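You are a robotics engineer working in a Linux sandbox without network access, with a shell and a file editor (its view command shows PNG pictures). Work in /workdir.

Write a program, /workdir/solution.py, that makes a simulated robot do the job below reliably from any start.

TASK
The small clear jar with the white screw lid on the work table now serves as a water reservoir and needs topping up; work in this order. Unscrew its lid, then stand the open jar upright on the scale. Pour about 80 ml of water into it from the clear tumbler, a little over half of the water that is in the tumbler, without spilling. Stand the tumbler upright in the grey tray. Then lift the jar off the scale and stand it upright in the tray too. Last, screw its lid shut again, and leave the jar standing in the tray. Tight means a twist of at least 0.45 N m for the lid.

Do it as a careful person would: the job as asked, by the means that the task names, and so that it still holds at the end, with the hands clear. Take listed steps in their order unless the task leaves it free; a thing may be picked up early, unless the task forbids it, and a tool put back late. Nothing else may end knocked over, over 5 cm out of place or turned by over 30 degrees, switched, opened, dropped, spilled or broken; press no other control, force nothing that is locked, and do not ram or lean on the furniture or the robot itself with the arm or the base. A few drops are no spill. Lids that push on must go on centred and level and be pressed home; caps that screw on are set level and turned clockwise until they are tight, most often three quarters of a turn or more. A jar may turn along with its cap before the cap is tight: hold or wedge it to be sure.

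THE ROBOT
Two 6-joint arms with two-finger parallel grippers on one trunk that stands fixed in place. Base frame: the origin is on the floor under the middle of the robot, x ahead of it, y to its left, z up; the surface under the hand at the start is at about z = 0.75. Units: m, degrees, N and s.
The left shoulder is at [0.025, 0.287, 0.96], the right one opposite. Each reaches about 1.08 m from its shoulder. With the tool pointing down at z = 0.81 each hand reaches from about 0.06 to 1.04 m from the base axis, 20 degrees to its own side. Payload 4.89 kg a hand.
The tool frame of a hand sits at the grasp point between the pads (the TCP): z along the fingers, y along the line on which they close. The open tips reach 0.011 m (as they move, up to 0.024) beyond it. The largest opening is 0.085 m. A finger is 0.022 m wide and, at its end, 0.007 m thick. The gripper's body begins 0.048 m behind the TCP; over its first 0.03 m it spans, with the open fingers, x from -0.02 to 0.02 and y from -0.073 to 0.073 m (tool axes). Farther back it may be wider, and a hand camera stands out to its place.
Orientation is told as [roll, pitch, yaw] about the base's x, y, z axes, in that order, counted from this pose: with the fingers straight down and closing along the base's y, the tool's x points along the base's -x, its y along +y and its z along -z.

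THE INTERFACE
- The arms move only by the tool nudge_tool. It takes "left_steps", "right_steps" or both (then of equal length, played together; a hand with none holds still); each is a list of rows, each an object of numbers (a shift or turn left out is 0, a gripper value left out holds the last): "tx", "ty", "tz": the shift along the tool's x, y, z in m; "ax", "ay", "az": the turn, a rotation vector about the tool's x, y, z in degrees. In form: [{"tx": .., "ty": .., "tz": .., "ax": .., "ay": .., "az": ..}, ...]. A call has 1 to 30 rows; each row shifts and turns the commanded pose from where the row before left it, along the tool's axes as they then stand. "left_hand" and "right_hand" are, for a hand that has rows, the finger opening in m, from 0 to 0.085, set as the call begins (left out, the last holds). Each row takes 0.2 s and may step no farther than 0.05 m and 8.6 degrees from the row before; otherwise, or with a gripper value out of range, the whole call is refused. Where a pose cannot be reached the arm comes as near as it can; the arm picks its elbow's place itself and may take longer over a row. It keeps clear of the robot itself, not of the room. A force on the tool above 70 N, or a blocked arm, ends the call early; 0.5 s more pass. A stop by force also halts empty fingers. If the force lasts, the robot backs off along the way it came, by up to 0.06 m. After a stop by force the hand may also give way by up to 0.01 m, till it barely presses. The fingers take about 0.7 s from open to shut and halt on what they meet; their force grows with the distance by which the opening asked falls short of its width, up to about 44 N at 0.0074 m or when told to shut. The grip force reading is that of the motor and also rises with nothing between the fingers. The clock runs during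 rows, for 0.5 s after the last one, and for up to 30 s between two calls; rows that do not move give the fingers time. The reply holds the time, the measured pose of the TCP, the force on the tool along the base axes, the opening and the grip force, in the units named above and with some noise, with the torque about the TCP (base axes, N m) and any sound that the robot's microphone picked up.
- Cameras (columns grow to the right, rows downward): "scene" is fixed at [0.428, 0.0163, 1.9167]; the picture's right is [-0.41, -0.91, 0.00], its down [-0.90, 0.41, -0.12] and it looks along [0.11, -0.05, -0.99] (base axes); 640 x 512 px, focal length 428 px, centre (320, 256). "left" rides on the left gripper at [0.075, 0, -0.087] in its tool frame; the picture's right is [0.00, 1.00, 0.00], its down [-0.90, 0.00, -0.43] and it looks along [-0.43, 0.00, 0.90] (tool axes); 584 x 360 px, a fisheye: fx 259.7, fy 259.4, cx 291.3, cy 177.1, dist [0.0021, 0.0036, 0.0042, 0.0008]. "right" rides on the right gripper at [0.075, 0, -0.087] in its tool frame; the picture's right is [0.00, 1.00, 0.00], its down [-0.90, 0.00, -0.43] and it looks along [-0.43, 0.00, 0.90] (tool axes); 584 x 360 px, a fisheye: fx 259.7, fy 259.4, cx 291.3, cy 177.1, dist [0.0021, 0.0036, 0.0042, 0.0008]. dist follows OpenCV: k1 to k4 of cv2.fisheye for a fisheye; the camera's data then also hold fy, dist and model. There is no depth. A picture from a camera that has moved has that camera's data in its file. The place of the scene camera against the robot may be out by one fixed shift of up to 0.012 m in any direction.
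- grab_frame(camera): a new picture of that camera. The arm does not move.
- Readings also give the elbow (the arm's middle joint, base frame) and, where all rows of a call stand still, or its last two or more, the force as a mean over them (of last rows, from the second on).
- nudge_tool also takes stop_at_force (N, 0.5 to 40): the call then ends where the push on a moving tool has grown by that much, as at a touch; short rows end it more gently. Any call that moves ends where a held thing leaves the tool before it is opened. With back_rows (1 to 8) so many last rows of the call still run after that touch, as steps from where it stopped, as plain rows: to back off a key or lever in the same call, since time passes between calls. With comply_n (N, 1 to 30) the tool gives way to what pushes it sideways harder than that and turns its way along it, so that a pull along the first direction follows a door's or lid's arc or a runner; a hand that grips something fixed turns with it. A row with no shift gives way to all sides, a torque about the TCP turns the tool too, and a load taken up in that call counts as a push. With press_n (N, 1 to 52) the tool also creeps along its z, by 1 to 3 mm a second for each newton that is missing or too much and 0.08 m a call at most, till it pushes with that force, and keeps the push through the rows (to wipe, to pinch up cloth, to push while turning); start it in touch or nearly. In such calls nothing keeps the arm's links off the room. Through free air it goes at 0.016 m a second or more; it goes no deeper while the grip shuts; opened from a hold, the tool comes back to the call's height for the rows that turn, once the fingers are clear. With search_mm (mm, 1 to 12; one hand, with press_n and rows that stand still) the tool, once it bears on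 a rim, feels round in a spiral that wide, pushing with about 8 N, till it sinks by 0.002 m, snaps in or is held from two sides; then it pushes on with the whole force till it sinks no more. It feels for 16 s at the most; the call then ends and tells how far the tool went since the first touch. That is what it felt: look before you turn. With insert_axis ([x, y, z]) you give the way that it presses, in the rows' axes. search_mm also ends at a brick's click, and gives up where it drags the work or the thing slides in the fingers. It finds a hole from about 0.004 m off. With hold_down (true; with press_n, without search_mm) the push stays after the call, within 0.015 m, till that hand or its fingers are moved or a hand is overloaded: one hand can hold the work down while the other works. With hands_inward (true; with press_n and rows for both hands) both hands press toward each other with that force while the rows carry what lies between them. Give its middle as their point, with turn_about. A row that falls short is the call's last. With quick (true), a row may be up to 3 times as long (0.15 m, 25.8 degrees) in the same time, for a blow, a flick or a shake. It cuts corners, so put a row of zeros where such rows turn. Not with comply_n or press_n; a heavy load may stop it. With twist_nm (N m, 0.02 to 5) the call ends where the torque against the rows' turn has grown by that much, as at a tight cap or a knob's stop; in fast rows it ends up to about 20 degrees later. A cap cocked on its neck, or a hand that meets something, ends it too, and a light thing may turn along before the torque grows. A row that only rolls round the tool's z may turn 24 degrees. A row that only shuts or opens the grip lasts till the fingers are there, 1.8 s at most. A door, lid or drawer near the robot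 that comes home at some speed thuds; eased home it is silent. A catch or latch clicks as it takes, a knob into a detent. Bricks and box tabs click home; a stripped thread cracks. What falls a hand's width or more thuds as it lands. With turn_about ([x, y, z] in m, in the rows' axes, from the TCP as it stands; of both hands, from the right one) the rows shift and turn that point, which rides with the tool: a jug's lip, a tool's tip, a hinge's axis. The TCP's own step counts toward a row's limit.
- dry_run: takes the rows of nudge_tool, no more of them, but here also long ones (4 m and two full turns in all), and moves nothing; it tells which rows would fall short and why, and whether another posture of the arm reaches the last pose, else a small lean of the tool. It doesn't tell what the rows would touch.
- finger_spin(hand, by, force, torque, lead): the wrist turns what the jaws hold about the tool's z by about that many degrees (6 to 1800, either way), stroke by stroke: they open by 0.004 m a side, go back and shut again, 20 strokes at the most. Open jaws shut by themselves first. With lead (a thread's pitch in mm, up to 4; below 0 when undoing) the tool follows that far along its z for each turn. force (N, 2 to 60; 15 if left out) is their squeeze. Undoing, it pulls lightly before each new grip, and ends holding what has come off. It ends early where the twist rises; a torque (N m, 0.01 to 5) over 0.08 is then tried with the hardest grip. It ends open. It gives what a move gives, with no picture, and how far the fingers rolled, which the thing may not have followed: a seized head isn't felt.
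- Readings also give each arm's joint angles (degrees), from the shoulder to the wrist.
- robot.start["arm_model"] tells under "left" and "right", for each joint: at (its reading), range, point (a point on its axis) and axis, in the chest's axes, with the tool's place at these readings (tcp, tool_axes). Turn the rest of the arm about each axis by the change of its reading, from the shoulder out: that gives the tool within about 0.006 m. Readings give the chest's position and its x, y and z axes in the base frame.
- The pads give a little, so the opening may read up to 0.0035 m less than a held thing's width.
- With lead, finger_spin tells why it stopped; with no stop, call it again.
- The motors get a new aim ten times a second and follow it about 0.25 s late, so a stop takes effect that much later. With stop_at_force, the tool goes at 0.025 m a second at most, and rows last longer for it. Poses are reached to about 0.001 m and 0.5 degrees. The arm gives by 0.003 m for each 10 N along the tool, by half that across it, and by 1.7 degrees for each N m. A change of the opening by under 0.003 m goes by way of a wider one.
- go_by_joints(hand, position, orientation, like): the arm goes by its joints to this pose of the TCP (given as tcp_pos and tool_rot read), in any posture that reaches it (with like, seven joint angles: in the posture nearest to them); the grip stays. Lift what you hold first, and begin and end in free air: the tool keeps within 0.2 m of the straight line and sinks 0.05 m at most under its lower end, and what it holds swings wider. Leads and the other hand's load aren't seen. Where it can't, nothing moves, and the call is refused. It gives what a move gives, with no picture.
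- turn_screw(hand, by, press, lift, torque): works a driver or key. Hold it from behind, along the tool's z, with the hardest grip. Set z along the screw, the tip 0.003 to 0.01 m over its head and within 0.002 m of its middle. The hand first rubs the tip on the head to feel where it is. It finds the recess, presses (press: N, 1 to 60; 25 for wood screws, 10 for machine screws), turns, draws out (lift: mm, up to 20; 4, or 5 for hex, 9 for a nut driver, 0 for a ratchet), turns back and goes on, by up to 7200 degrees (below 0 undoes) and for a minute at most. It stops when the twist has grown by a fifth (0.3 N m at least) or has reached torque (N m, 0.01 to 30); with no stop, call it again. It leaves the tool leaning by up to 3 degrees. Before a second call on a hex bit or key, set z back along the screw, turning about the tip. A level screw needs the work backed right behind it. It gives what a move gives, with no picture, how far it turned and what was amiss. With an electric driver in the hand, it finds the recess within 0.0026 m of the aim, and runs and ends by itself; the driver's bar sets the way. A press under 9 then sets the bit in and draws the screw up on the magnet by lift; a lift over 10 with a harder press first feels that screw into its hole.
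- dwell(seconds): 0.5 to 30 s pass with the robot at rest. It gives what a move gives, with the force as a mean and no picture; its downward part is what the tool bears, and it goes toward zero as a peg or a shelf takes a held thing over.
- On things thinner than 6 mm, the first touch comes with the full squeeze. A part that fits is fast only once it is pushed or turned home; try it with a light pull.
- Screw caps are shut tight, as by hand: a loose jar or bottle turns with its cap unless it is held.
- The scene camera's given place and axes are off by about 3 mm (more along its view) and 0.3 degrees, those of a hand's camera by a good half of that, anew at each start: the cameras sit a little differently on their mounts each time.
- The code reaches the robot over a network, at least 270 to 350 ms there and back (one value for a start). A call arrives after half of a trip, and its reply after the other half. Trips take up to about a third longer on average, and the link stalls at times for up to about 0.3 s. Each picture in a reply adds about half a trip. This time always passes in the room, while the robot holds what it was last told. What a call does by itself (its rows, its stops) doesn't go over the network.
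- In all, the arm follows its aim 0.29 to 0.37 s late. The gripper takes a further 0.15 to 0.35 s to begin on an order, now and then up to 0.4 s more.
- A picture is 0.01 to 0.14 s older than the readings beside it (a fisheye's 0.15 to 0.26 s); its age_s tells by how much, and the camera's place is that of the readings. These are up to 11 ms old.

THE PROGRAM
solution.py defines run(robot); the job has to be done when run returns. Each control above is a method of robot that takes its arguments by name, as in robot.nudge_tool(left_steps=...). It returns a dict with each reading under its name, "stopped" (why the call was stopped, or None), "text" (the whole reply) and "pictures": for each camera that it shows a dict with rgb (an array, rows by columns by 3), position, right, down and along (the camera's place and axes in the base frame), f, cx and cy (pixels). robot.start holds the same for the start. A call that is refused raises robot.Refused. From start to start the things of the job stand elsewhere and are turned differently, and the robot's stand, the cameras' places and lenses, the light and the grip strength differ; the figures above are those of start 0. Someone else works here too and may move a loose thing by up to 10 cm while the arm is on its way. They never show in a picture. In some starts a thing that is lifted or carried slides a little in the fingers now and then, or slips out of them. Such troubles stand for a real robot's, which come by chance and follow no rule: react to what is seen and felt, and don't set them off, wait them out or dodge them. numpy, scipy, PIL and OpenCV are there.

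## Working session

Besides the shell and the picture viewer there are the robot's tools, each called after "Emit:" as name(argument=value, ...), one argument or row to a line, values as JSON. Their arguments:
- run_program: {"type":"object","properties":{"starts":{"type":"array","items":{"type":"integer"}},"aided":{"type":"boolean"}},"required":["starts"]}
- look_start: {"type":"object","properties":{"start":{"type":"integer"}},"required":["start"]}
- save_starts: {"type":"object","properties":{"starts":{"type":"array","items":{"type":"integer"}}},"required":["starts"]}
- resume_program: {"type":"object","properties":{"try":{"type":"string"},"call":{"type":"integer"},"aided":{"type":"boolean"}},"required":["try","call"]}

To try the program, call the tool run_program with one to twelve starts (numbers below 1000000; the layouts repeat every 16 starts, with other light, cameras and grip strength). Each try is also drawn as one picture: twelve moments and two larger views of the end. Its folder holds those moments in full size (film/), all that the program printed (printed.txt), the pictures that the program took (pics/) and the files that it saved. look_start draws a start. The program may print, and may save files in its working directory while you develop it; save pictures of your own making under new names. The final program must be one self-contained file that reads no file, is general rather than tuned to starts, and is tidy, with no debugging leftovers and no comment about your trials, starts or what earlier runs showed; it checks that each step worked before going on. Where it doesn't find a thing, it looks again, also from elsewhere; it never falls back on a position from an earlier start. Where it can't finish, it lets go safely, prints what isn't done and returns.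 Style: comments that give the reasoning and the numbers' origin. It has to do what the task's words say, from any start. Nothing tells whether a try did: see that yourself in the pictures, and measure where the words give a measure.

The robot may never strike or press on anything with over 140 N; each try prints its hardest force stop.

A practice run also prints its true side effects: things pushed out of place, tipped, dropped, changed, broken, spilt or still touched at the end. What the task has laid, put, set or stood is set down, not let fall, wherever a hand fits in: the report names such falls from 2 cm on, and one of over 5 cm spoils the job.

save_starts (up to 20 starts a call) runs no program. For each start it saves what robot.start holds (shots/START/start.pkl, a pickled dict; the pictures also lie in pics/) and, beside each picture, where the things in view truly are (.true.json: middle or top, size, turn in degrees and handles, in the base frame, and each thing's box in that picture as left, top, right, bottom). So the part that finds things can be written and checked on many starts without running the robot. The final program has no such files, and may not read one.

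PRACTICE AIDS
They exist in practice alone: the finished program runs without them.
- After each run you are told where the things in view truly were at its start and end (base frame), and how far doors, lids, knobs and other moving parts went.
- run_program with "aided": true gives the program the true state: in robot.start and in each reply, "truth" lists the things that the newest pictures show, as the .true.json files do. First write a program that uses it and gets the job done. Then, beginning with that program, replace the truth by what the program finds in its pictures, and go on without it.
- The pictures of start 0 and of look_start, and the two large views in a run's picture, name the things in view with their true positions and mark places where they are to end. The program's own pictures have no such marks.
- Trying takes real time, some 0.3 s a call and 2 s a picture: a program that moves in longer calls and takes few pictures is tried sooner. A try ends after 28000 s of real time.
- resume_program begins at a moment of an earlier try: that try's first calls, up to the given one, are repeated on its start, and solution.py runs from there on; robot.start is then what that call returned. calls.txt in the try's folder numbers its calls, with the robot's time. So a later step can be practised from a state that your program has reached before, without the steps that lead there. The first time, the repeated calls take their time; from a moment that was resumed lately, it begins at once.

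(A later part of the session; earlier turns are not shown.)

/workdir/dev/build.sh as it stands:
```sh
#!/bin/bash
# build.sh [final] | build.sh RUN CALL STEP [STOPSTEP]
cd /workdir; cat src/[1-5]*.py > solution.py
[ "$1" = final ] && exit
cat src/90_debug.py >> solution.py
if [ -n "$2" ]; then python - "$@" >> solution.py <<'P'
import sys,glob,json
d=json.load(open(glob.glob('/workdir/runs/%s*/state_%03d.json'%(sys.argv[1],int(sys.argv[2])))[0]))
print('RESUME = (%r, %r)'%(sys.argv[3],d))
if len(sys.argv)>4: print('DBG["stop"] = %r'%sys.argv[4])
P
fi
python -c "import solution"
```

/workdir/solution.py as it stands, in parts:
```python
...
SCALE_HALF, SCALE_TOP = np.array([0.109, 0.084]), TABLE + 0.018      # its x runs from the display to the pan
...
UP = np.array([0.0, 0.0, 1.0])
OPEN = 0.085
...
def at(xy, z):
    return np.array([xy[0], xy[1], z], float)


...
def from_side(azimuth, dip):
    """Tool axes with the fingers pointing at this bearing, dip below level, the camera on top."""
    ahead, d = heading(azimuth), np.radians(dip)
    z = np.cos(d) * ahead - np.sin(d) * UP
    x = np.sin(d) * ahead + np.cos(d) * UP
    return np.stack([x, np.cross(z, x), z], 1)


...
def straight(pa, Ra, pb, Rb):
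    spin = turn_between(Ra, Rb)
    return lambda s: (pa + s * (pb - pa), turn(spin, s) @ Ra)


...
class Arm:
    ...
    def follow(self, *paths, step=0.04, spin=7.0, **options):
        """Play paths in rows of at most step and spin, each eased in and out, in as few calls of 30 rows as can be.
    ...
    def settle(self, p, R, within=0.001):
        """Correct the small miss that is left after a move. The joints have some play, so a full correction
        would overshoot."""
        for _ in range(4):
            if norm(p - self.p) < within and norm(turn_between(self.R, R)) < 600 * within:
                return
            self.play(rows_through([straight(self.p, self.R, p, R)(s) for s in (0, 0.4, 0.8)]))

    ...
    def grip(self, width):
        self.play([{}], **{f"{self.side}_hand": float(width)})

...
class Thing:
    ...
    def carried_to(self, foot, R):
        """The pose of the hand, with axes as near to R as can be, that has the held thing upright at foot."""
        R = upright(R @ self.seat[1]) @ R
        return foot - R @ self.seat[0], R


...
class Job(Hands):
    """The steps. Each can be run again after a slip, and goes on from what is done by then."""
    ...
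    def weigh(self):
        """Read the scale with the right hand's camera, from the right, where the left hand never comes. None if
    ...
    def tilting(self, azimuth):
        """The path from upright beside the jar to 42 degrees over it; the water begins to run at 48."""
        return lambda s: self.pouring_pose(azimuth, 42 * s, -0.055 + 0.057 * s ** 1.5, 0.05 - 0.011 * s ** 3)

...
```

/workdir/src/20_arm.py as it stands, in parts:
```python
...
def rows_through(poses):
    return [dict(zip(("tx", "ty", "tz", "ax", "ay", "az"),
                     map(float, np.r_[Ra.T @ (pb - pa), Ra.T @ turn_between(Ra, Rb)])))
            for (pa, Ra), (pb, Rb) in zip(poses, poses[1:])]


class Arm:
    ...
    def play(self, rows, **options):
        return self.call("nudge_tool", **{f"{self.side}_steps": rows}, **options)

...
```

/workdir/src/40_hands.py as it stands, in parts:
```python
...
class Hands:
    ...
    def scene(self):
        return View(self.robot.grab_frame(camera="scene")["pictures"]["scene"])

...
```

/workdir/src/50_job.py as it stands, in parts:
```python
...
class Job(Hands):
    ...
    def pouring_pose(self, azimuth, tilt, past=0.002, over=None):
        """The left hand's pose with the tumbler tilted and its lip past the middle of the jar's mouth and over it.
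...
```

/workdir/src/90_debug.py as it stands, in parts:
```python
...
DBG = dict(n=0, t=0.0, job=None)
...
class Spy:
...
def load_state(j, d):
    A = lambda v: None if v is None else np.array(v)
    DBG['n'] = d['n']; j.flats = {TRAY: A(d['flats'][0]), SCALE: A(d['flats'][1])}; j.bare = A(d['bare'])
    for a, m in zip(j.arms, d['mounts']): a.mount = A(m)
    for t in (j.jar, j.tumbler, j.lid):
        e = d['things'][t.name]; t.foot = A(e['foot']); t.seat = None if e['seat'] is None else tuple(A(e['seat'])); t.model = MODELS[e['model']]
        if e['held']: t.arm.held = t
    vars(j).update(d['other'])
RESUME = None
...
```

View /workdir/runs/012_start1/film.png

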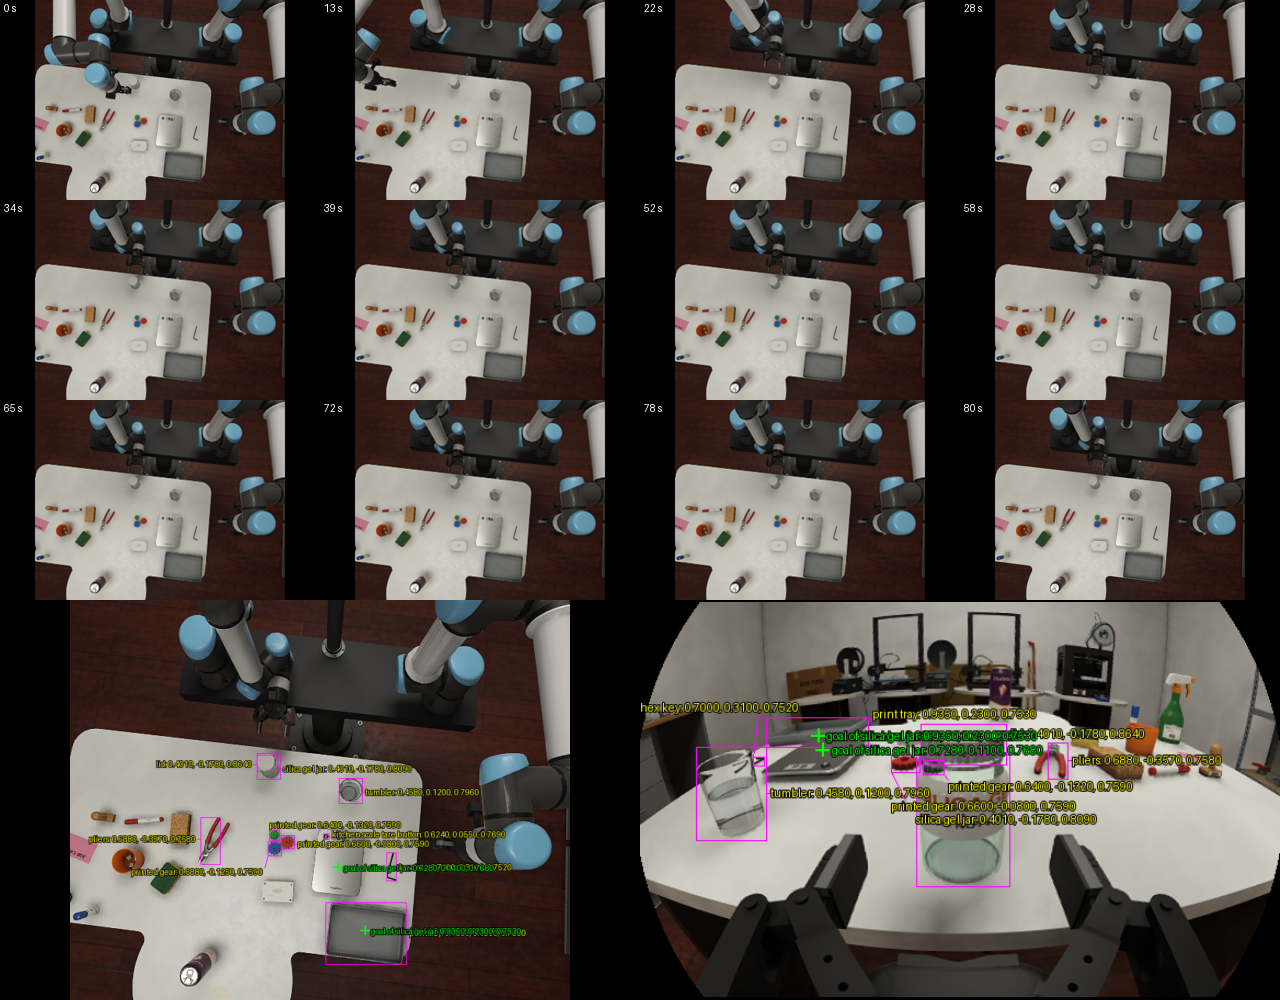

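```bash
cd /workdir; cut -c1-1500 runs/013_start1/printed.txt | head -8
```

```text
[ 0.3269 -0.1779  0.9484] [50.9, -0.3, 0.0, 148.0, 55.9, -141.1, 1.4]
{'stopped': None, 'text': "right hand would fall short: row 1 (row 1: the arm would meet the robot's body; short by 0.014 m and 0.0 degrees; no clear posture reaches the last pose from here; it does with the tool turned by [0.0, 11.0, -11.0] degrees about the base axes)", 'right hand would fall short': "row 1 (row 1: the arm would meet the robot's body; short by 0.014 m and 0.0 degrees; no clear posture reaches the last pose from here; it does with the tool turned by [0.0, 11.0, -11.0] degrees about the base axes)"}
{'stopped': None, 'text': "right hand would fall short: row 2, 3 (row 2: the arm would meet the robot's body; short by 0.014 m and 0.0 degrees; another posture of the arm reaches the last pose)", 'right hand would fall short': "row 2, 3 (row 2: the arm would meet the robot's body; short by 0.014 m and 0.0 degrees; another posture of the arm reaches the last pose)"}
{'stopped': None, 'text': "right hand would fall short: row 2 (row 2: the arm would meet the robot's body; short by 0.008 m and 0.0 degrees; no clear posture reaches the last pose from here; it does with the tool turned by [0.0, 11.0, -11.0] degrees about the base axes)", 'right hand would fall short': "row 2 (row 2: the arm would meet the robot's body; short by 0.008 m and 0.0 degrees; no clear posture reaches the last pose from here; it does with the tool turned by [0.0, 11.0, -11.0] degrees about the base axes)"}
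{'stopped': None, 'text': "right hand would fall short: row 10, 11, 12, 13, 14, 15, 16, 17, 18, 19, 20, 21, 22 (row 10: the arm would meet the robot's body; short by 0.005 m and 0.0 degrees; no clear posture reaches the last pose from here; it does with the tool turned by [0.0, 11.0, -11.0] degrees about the base axes)", 'right hand would fall short': "row 10, 11, 12, 13, 14, 15, 16, 17, 18, 19, 20, 21, 22 (row 10: the arm would meet the robot's body; short by 0.005 m and 0.0 degrees; no clear posture reaches the last pose from here; it does with the tool turned by [0.0, 11.0, -11.0] degrees about the base axes)"}
{'stopped': None, 'text': 'every row is in reach', 'every row is in reach': ''}
time: 25.3
left_tcp_pos: [0.6221, 0.3643, 1.1376]
```

```bash
cd /workdir; ls runs/012_start13/film runs/012_start13/pics | head -80; python - <<'E'
import cv2,glob
f=sorted(glob.glob('/workdir/runs/012_start13/pics/*scene.png'))
print(f)
a=cv2.imread(f[-2]); b=cv2.imread(f[-1])
import numpy as np
cv2.imwrite('/workdir/dev/a.png',np.hstack([cv2.resize(x[140:330,270:520],None,fx=3,fy=3,interpolation=cv2.INTER_CUBIC) for x in (a,b)]))
E
```

```text
runs/012_start13/film:
00_0s.png
01_26s.png
02_51s.png
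03_75s.png
04_95s.png
05_117s.png
06_147s.png
07_169s.png
08_201s.png
09_240s.png
10_303s.png
11_355s.png

runs/012_start13/pics:
000_left.json
000_left.png
000_right.json
000_right.png
000_scene.json
000_scene.png
007_right.json
007_right.png
010_right.json
010_right.png
012_right.json
012_right.png
019_right.json
019_right.png
037_scene.json
037_scene.png
041_left.json
041_left.png
049_left.json
049_left.png
054_right.json
054_right.png
061_right.json
061_right.png
065_left.json
065_left.png
068_left.json
068_left.png
070_left.json
070_left.png
073_scene.json
073_scene.png
077_right.json
077_right.png
078_left.json
078_left.png
082_right.json
082_right.png
084_scene.json
084_scene.png
086_left.json
086_left.png
094_left.json
094_left.png
099_right.json
099_right.png
102_right.json
102_right.png
104_right.json
104_right.png
108_right.json
108_right.png
113_right.json
113_right.png
116_left.json
116_left.png
118_left.json
118_left.png
120_left.json
120_left.png
123_right.json
123_right.png
128_left.json
128_left.png
129_right.json
['/workdir/runs/012_start13/pics/000_scene.png', '/workdir/runs/012_start13/pics/037_scene.png', '/workdir/runs/012_start13/pics/073_scene.png', '/workdir/runs/012_start13/pics/084_scene.png']
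```

View /workdir/dev/a.png

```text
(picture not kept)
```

```bash
cd /workdir; cat dev/pour_common.py dev/pour2.py | head -150; python - <<'E'
import cv2,numpy as np
d='/workdir/runs/012_start13/'
ims=[cv2.imread(d+'pics/'+n+'.png') for n in ('077_right','082_right','099_right','102_right')]
cv2.imwrite('/workdir/dev/a.png',cv2.resize(np.vstack([np.hstack(ims[:2]),np.hstack(ims[2:])]),None,fx=1.5,fy=1.5,interpolation=cv2.INTER_CUBIC))
a=cv2.imread(d+'film/08_201s.png'); b=cv2.imread(d+'film/11_355s.png'); print(a.shape)
cv2.imwrite('/workdir/dev/b.png',np.hstack([cv2.resize(x[180:330,330:500],None,fx=4,fy=4,interpolation=cv2.INTER_CUBIC) for x in (a,b)]))
E
```

```text
def setup(robot, az=-35.0, side=50.0):
    j = Job(robot); L = j.left
    j.snap("left", "start"); j.show("silica gel jar", "tumbler")
    Rg = from_side(az, TUMBLER_DIP); toward = heading(az - side); axis = np.cross(UP, toward)
    mouth = at(j.xy("silica gel jar"), SCALE_TOP + JAR_H)
    rim_in_tool = (np.array(j.T["tumbler"]["centre"]) + 0.046 * UP - L.p) @ L.R
    print(rim_in_tool @ Rg.T)
    lip_in_tool = rim_in_tool + (toward * TUMBLER_R) @ Rg
    def pose(tilt, off, h):
        Rp = turn(axis, tilt) @ Rg
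        return mouth + toward * off + UP * h - Rp @ lip_in_tool, Rp
    def rows(poses):
        return [dict(zip(("tx", "ty", "tz", "ax", "ay", "az"), map(float, np.r_[Ra.T @ (pb - pa), Ra.T @ turn_between(Ra, Rb)]))) for (pa, Ra), (pb, Rb) in zip(poses, poses[1:])]
    def play(keys):
        L.call("nudge_tool", left_steps=rows([(L.p, L.R)] + [pose(*k) for k in keys]))
    return j, L, pose, play
def height(t, off):
    return 0.006 + (0.0275 + off) / np.tan(np.radians(t))
def run(robot):
    j, L, pose, play = setup(robot)
    off = 0.002
    L.move(*pose(0, -0.055, 0.05), step=0.02, spin=5)
    L.follow(lambda s: pose(42 * s, -0.055 + (0.055 + off) * s ** 1.5, 0.05 - (0.05 - height(42, off)) * s ** 3), step=0.01, spin=5)
    print(L.p - pose(42, off, height(42, off))[0], turn_between(L.R, pose(42, off, height(42, off))[1]))
    play([(t, off, height(t, off)) for t in (45, 51, 58, 64, 67.5, 67.5, 67.5, 67.5, 67.5, 62, 54, 47, 44)])
    j.snap("right", "back"); L.wait(1); j.snap("right", "end"); j.show("silica gel jar")
(400, 640, 3)
```

View /workdir/dev/a.png

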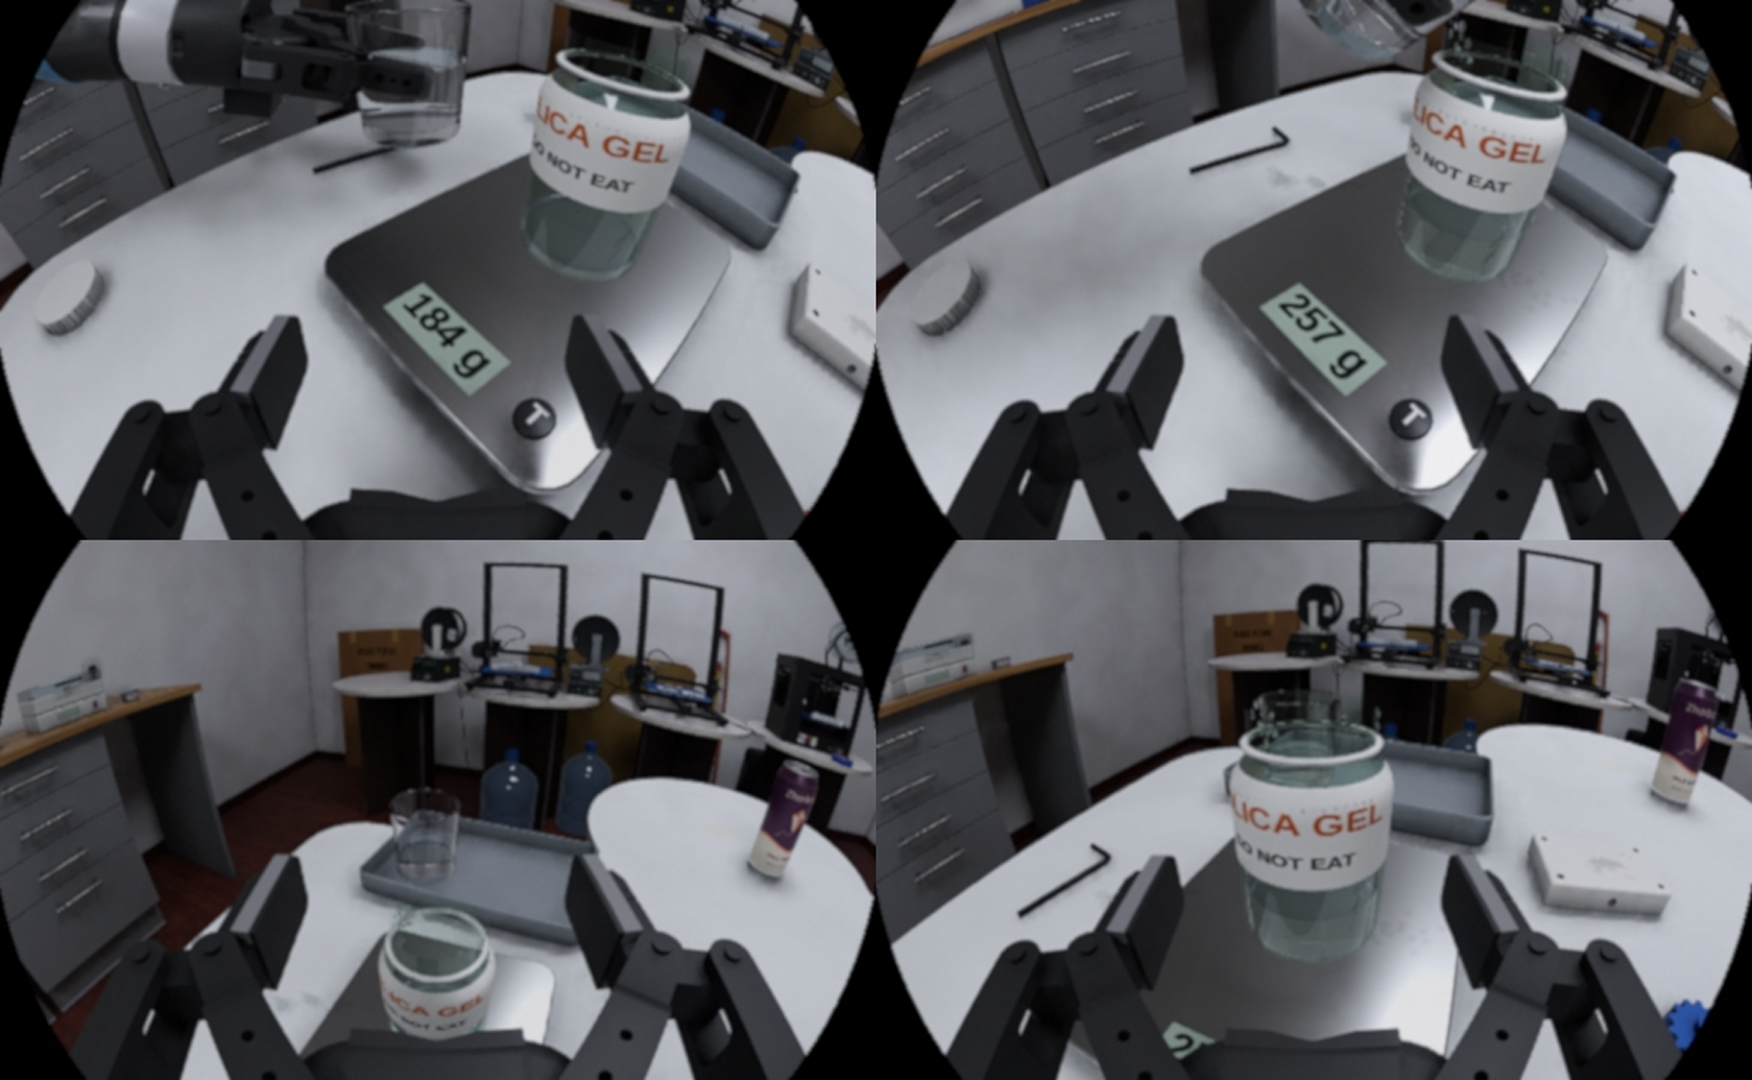

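View /workdir/dev/b.png

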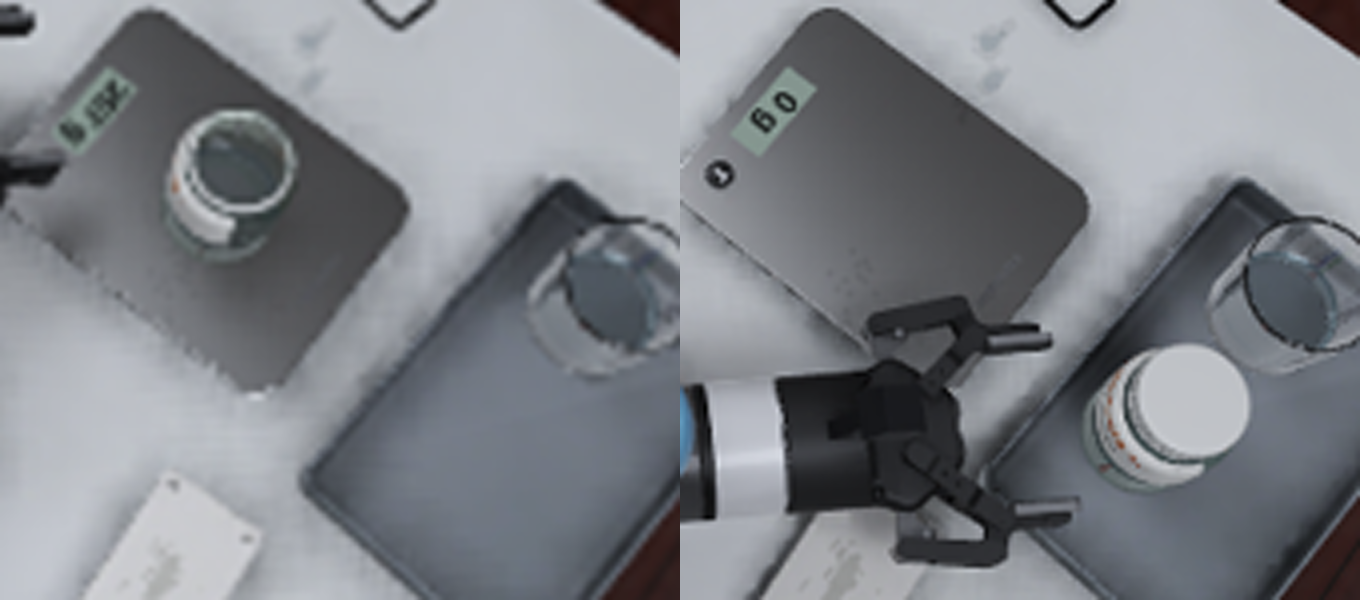

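```bash
cd /workdir; cat > dev/px_head.py <<'E'

def setup(robot):
    j = DBG['job'] = Job(Spy(robot)); load_state(j, RESUME[1]); L = j.left; t = j.tumbler
    foot = np.array([0.7637, 0.1488, 0.7889]); L.held = t; t.seat = (foot - L.p) @ L.R, UP @ L.R
    for k in robot.start.get("truth", []):
        if k["name"] in ("tumbler", "silica gel jar"): print(k)
    return j, L, t
def go_over(j, az=-35):
    L = j.left
    L.follow(straight(L.p, L.R, *j.tilting(az)(0)), j.tilting(az), step=0.015, spin=5); L.settle(*j.tilting(az)(1), 0.0015)
def total(j, az=-35, tilted=True):
    L, t = j.left, j.tumbler; R = from_side(-42, 16); spot = np.array([0.712, 0.063, 0])
    paths = [straight(L.p, L.R, *j.tilting(az)(1)), lambda s: j.tilting(az)(1 - s)] if tilted else []
    a = j.tilting(az)(0) if tilted else (L.p, L.R); b = t.carried_to(at(spot, 0.89 if tilted else 0.79), R); c = t.carried_to(at(spot, SCALE_TOP + 0.0005), R)
    L.follow(*paths, straight(*a, *b), straight(*b, *c), step=0.025, spin=7)
    L.held = None; L.grip(OPEN); j.weigh(); j.scene()
E
cat > dev/px.sh <<'E'
#!/bin/bash
# px.sh < experiment
cd /workdir; dev/build.sh 012_start13 45 pour; cat dev/px_head.py - >> solution.py; python -c "import solution"
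E
chmod +x dev/px.sh; dev/px.sh <<'E'
def run(robot):
    j, L, t = setup(robot); total(j, tilted=False)
E
```

```text
(no output)
```

Emit:
resume_program(
  try="012_start13",
  call=58,
  aided=true,
)

```text
start 13: the program ran to its end; ended at 163 s after 4 calls; force stops 0; side effects: none; picture: runs/014_start13/film.png
truly, at the start (base frame, m): silica gel jar middle [0.501, -0.207, 0.809], turned -143.0 degrees; kitchen scale pan top [0.778, 0.01, 0.768], turned -90.0 degrees; tumbler middle [0.557, 0.004, 0.796], turned -173.0 degrees; print tray top [1.002, 0.027, 0.753], turned 86.0 degrees; lid middle [0.501, -0.207, 0.864], turned -143.0 degrees; printed gear middle [0.69, -0.232, 0.759], turned -56.0 degrees; printed gear middle [0.738, -0.225, 0.759], turned -73.0 degrees; printed gear middle [0.71, -0.18, 0.759], turned -90.0 degrees; pliers middle [0.738, -0.458, 0.758], turned -20.0 degrees; hex key middle [0.75, 0.21, 0.752], turned -10.0 degrees; kitchen scale tare button middle [0.674, -0.045, 0.769], slid to -0.0 (shut 0.0, open 0.002); sanding block middle [0.71, -0.57, 0.765], turned 5.0 degrees; kitchen scale middle [0.76, 0.01, 0.759], turned -90.0 degrees
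truly, at the end (base frame, m): silica gel jar middle [0.774, 0.006, 0.827], turned -88.0 degrees; kitchen scale pan top [0.778, 0.01, 0.768], turned -90.0 degrees; tumbler middle [0.71, 0.064, 0.814], turned 173.0 degrees; print tray top [1.002, 0.027, 0.753], turned 86.0 degrees; kitchen scale tare button middle [0.674, -0.045, 0.769], slid to -0.0 (shut 0.0, open 0.002); kitchen scale middle [0.76, 0.01, 0.759], turned -90.0 degrees; hex key middle [0.75, 0.21, 0.752], turned -10.0 degrees; printed gear middle [0.71, -0.18, 0.759], turned -90.0 degrees; printed gear middle [0.69, -0.232, 0.759], turned -56.0 degrees; printed gear middle [0.738, -0.225, 0.759], turned -73.0 degrees; lid middle [0.482, 0.2, 0.757], turned 137.0 degrees; printed block middle [0.885, -0.19, 0.761], turned -86.0 degrees
truly, parts that move: kitchen scale tare button slides from 0 (shut) to 2 (open) mm: -0 at the start, -0 to -0 on the way, -0 at the end
{'name': 'silica gel jar', 'centre': [0.774, 0.006, 0.827], 'size': [0.072, 0.072, 0.118], 'yaw': -88.0, 'tilt': 0, 'foot_top_z': [0.768, 0.886]}
{'name': 'tumbler', 'centre': [0.762, 0.15, 0.835], 'size': [0.08, 0.078, 0.092], 'yaw': -180.0, 'tilt': 0, 'foot_top_z': [0.789, 0.881]}
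[ 46 159.3]   L 9  p [0.7105, 0.0639, 0.8209] w 0.0766 F [-1.1, 0.2, -2.8] Tz 0.01  
[ 47 160.9]   L 1 {'left_hand': 0.085} p [0.7105, 0.0639, 0.821] w 0.0851 F [-0.2, -0.8, 0.0] Tz 0.01  
[ 48 160.9] PIC right
[ 48 160.9] weigh 604 cpu 0.4
[ 49 160.9] PIC scene
```

```bash
cd /workdir; cat runs/014*/printed.txt | cut -c1-400
```

```text
{'name': 'silica gel jar', 'centre': [0.774, 0.006, 0.827], 'size': [0.072, 0.072, 0.118], 'yaw': -88.0, 'tilt': 0, 'foot_top_z': [0.768, 0.886]}
{'name': 'tumbler', 'centre': [0.762, 0.15, 0.835], 'size': [0.08, 0.078, 0.092], 'yaw': -180.0, 'tilt': 0, 'foot_top_z': [0.789, 0.881]}
[ 46 159.3]   L 9  p [0.7105, 0.0639, 0.8209] w 0.0766 F [-1.1, 0.2, -2.8] Tz 0.01  
[ 47 160.9]   L 1 {'left_hand': 0.085} p [0.7105, 0.0639, 0.821] w 0.0851 F [-0.2, -0.8, 0.0] Tz 0.01  
[ 48 160.9] PIC right
[ 48 160.9] weigh 604 cpu 0.4
[ 49 160.9] PIC scene
```

```bash
cd /workdir; dev/px.sh <<'E'
def run(robot):
    j, L, t = setup(robot); go_over(j)
    L.play(rows_through([(L.p, L.R)] + [j.pouring_pose(-35, a) for a in (45, 51, 58, 64) + (67.5,) * 5 + (62, 54, 47, 44)]))
    j.weigh(); total(j)
E
```

```text
(no output)
```

Emit:
resume_program(
  try="012_start13",
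  call=58,
)

```text
start 13: the program ran to its end; ended at 176 s after 7 calls; force stops 0; side effects: none; picture: runs/015_start13/film.png
truly, at the start (base frame, m): silica gel jar middle [0.501, -0.207, 0.809], turned -143.0 degrees; kitchen scale pan top [0.778, 0.01, 0.768], turned -90.0 degrees; tumbler middle [0.557, 0.004, 0.796], turned -173.0 degrees; print tray top [1.002, 0.027, 0.753], turned 86.0 degrees; lid middle [0.501, -0.207, 0.864], turned -143.0 degrees; printed gear middle [0.69, -0.232, 0.759], turned -56.0 degrees; printed gear middle [0.738, -0.225, 0.759], turned -73.0 degrees; printed gear middle [0.71, -0.18, 0.759], turned -90.0 degrees; pliers middle [0.738, -0.458, 0.758], turned -20.0 degrees; hex key middle [0.75, 0.21, 0.752], turned -10.0 degrees; kitchen scale tare button middle [0.674, -0.045, 0.769], slid to -0.0 (shut 0.0, open 0.002); sanding block middle [0.71, -0.57, 0.765], turned 5.0 degrees; kitchen scale middle [0.76, 0.01, 0.759], turned -90.0 degrees
truly, at the end (base frame, m): silica gel jar middle [0.774, 0.006, 0.827], turned -88.0 degrees; kitchen scale pan top [0.778, 0.01, 0.768], turned -90.0 degrees; tumbler middle [0.71, 0.063, 0.814], turned 173.0 degrees; print tray top [1.002, 0.027, 0.753], turned 86.0 degrees; kitchen scale tare button middle [0.674, -0.045, 0.769], slid to -0.0 (shut 0.0, open 0.002); kitchen scale middle [0.76, 0.01, 0.759], turned -90.0 degrees; hex key middle [0.75, 0.21, 0.752], turned -10.0 degrees; printed gear middle [0.71, -0.18, 0.759], turned -90.0 degrees; printed gear middle [0.69, -0.232, 0.759], turned -56.0 degrees; printed gear middle [0.738, -0.225, 0.759], turned -73.0 degrees; lid middle [0.482, 0.2, 0.757], turned 137.0 degrees; printed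 block middle [0.885, -0.19, 0.761], turned -86.0 degrees
truly, parts that move: kitchen scale tare button slides from 0 (shut) to 2 (open) mm: -0 at the start, -0 to -0 on the way, -0 at the end
[ 46 161.2]   L 18  p [0.7689, 0.0621, 0.9232] w 0.0763 F [0.0, 0.4, -4.5] Tz -0.01  
[ 47 164.8]   L 13  p [0.7692, 0.0609, 0.9228] w 0.0763 F [0.0, -0.8, -3.6] Tz 0.02  
[ 48 164.8] PIC right
[ 48 164.8] weigh 264 cpu 0.4
[ 49 171.6]   L 24  p [0.7094, 0.0635, 0.8207] w 0.0763 F [0.4, -1.3, 2.7] Tz 0.0  
[ 50 174.1]   L 1 {'left_hand': 0.085} p [0.7094, 0.0636, 0.8208] w 0.085 F [0.0, 0.4, -1.6] Tz -0.02  
[ 51 174.1] PIC right
[ 51 174.1] weigh 603 cpu 0.4
[ 52 174.1] PIC scene
```

```bash
cd /workdir; cat > dev/pv.py <<'E'
import sys,glob,cv2,numpy as np
rows=[]
for r in sys.argv[1:]:
    d=glob.glob('/workdir/runs/%s*'%r)[0]
    a=cv2.imread(sorted(glob.glob(d+'/pics/*right.png'))[1 if len(glob.glob(d+'/pics/*right.png'))>2 else -1])[0:260,200:584]; b=cv2.imread(sorted(glob.glob(d+'/pics/*scene.png'))[-1])[205:335,330:490]
    rows.append(np.hstack([cv2.resize(a,None,fx=2,fy=2,interpolation=cv2.INTER_CUBIC),cv2.resize(b,None,fx=4,fy=4,interpolation=cv2.INTER_CUBIC)]))
cv2.imwrite('/workdir/dev/a.png',np.vstack(rows))
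E
ls runs/015*/pics; python dev/pv.py 015
```

```text
080_left.json
080_left.png
084_right.json
084_right.png
088_right.json
088_right.png
089_scene.json
089_scene.png
```

View /workdir/dev/a.png

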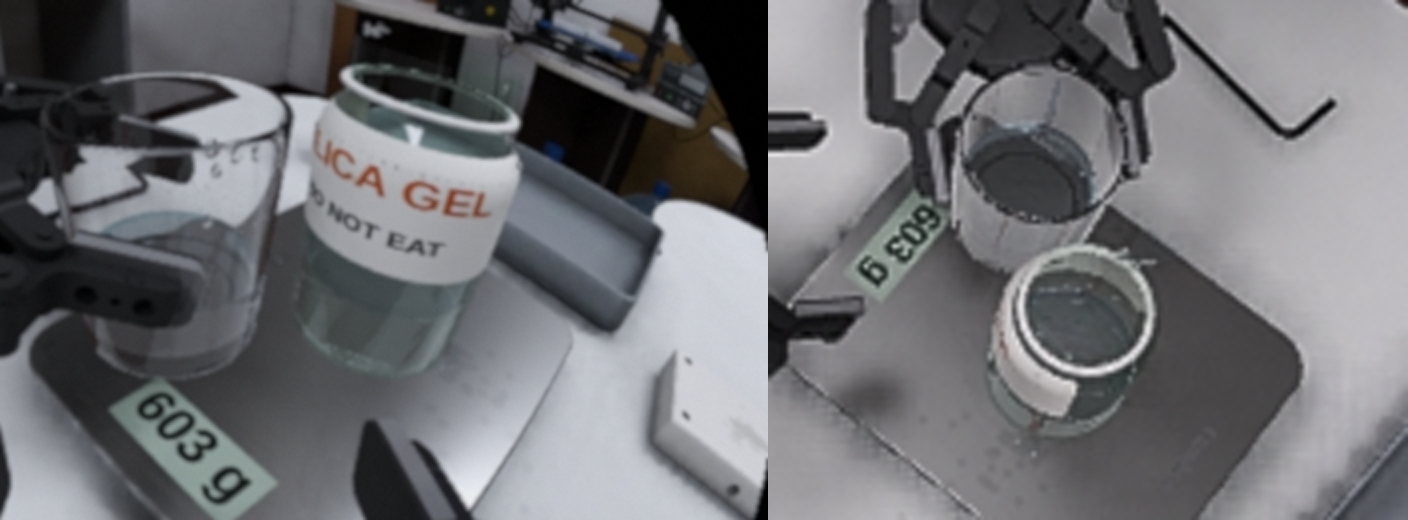

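```bash
cd /workdir; cat > dev/flow.py <<'E'
import numpy as np
def sim(tilts,k=0.04,t0=48.0,per=4.8,lag=0.15,start=42,poured=0,show=False):
    ts=np.arange(len(tilts)+1)*0.2; a=start; V=poured; Q=[]
    for t in np.arange(0,ts[-1]+1,0.005):
        a+=(np.interp(t,ts,[start]+list(tilts))-a)*0.005/lag
        q=k*max(0,(a-t0)*per-V)**2; V+=q*0.005; Q.append(q)
    Q=np.array(Q)
    if show: print(np.round(Q[::20]))
    return round(V-poured,1),'peak %.0f'%Q.max(),'slow ml %.2f'%(Q[Q<15].sum()*.005)
if __name__=='__main__':
    for k in(.03,.04,.06): print(k,sim((45, 51, 58, 64) + (67.5,) * 5 + (62, 54, 47, 44),k,show=True))
    for k in(.03,.04,.06): print(k,sim((50,56,58,60,62,64,66,68,70,71,63,55,47,44),k,show=True))
E
python dev/flow.py; dev/px.sh <<'E'
def run(robot):
    j, L, t = setup(robot); go_over(j)
    L.play(rows_through([(L.p, L.R)] + [j.pouring_pose(-35, a, -0.006) for a in (49,56,58,60,62,64,66,68,70,71,63,55,47,44)]))
    j.weigh(); total(j)
E
```

```text
[ 0.  0.  0.  0.  0.  3. 18. 41. 65. 81. 88. 83. 71. 58. 47. 38. 32. 27.
 22. 14.  5.  0.  0.  0.  0.  0.  0.  0.  0.  0.  0.  0.  0.  0.  0.  0.]
0.03 (np.float64(69.2), 'peak 88', 'slow ml 2.01')
[ 0.  0.  0.  0.  0.  4. 23. 51. 78. 94. 98. 89. 73. 58. 45. 36. 29. 24.
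 20. 12.  2.  0.  0.  0.  0.  0.  0.  0.  0.  0.  0.  0.  0.  0.  0.  0.]
0.04 (np.float64(73.6), 'peak 98', 'slow ml 1.88')
[  0.   0.   0.   0.   0.   6.  33.  68.  97. 109. 108.  93.  72.  55.
  42.  32.  25.  20.  16.   8.   0.   0.   0.   0.   0.   0.   0.   0.
   0.   0.   0.   0.   0.   0.   0.   0.]
0.06 (np.float64(78.6), 'peak 110', 'slow ml 1.81')
[ 0.  0.  0.  0.  9. 22. 32. 39. 42. 44. 46. 46. 47. 47. 47. 47. 48. 48.
 48. 46. 43. 29. 10.  0.  0.  0.  0.  0.  0.  0.  0.  0.  0.  0.  0.  0.
  0.  0.]
0.03 (np.float64(74.1), 'peak 48', 'slow ml 1.65')
[ 0.  0.  0.  0. 12. 29. 40. 46. 48. 49. 50. 50. 49. 49. 49. 49. 48. 48.
 48. 46. 43. 27.  7.  0.  0.  0.  0.  0.  0.  0.  0.  0.  0.  0.  0.  0.
  0.  0.]
0.04 (np.float64(78.7), 'peak 50', 'slow ml 1.43')
[ 0.  0.  0.  1. 17. 40. 52. 56. 56. 55. 54. 52. 51. 50. 50. 49. 49. 49.
 48. 46. 42. 23.  3.  0.  0.  0.  0.  0.  0.  0.  0.  0.  0.  0.  0.  0.
  0.  0.]
0.06 (np.float64(84.3), 'peak 56', 'slow ml 1.25')
```

Emit:
resume_program(
  try="012_start13",
  call=58,
)

```text
start 13: the program ran to its end; ended at 175 s after 7 calls; force stops 0; side effects: none; picture: runs/016_start13/film.png
truly, at the start (base frame, m): silica gel jar middle [0.501, -0.207, 0.809], turned -143.0 degrees; kitchen scale pan top [0.778, 0.01, 0.768], turned -90.0 degrees; tumbler middle [0.557, 0.004, 0.796], turned -173.0 degrees; print tray top [1.002, 0.027, 0.753], turned 86.0 degrees; lid middle [0.501, -0.207, 0.864], turned -143.0 degrees; printed gear middle [0.69, -0.232, 0.759], turned -56.0 degrees; printed gear middle [0.738, -0.225, 0.759], turned -73.0 degrees; printed gear middle [0.71, -0.18, 0.759], turned -90.0 degrees; pliers middle [0.738, -0.458, 0.758], turned -20.0 degrees; hex key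 middle [0.75, 0.21, 0.752], turned -10.0 degrees; kitchen scale tare button middle [0.674, -0.045, 0.769], slid to -0.0 (shut 0.0, open 0.002); sanding block middle [0.71, -0.57, 0.765], turned 5.0 degrees; kitchen scale middle [0.76, 0.01, 0.759], turned -90.0 degrees
truly, at the end (base frame, m): silica gel jar middle [0.774, 0.006, 0.827], turned -88.0 degrees; kitchen scale pan top [0.778, 0.01, 0.768], turned -90.0 degrees; tumbler middle [0.71, 0.064, 0.814], turned 173.0 degrees; print tray top [1.002, 0.027, 0.753], turned 86.0 degrees; kitchen scale tare button middle [0.674, -0.045, 0.769], slid to -0.0 (shut 0.0, open 0.002); kitchen scale middle [0.76, 0.01, 0.759], turned -90.0 degrees; hex key middle [0.75, 0.21, 0.752], turned -10.0 degrees; printed gear middle [0.71, -0.18, 0.759], turned -90.0 degrees; printed gear middle [0.69, -0.232, 0.759], turned -56.0 degrees; printed gear middle [0.738, -0.225, 0.759], turned -73.0 degrees; lid middle [0.482, 0.2, 0.757], turned 137.0 degrees; printed block middle [0.885, -0.19, 0.761], turned -86.0 degrees
truly, parts that move: kitchen scale tare button slides from 0 (shut) to 2 (open) mm: -0 at the start, -0 to -0 on the way, -0 at the end
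[ 46 161.2]   L 18  p [0.7689, 0.0621, 0.9232] w 0.0763 F [0.0, 0.4, -4.5] Tz -0.01  
[ 47 165.0]   L 14  p [0.7679, 0.0685, 0.9144] w 0.0763 F [-0.2, -0.8, -3.3] Tz 0.02  
[ 48 165.0] PIC right
[ 48 165.0] weigh 269 cpu 0.4
[ 49 171.8]   L 24  p [0.7095, 0.0646, 0.8209] w 0.0763 F [0.5, -0.9, 1.0] Tz 0.01  
[ 50 173.6]   L 1 {'left_hand': 0.085} p [0.7097, 0.0646, 0.82] w 0.085 F [0.0, 0.4, -1.6] Tz -0.02  
[ 51 173.6] PIC right
[ 51 173.6] weigh 604 cpu 0.4
[ 52 173.6] PIC scene
```

```bash
cd /workdir; sed -i "s/\[1 if len(glob.glob(d+'\/pics\/\*right.png'))>2 else -1\]/[0]/" dev/pv.py; python dev/pv.py 015 016
```

```text
(no output)
```

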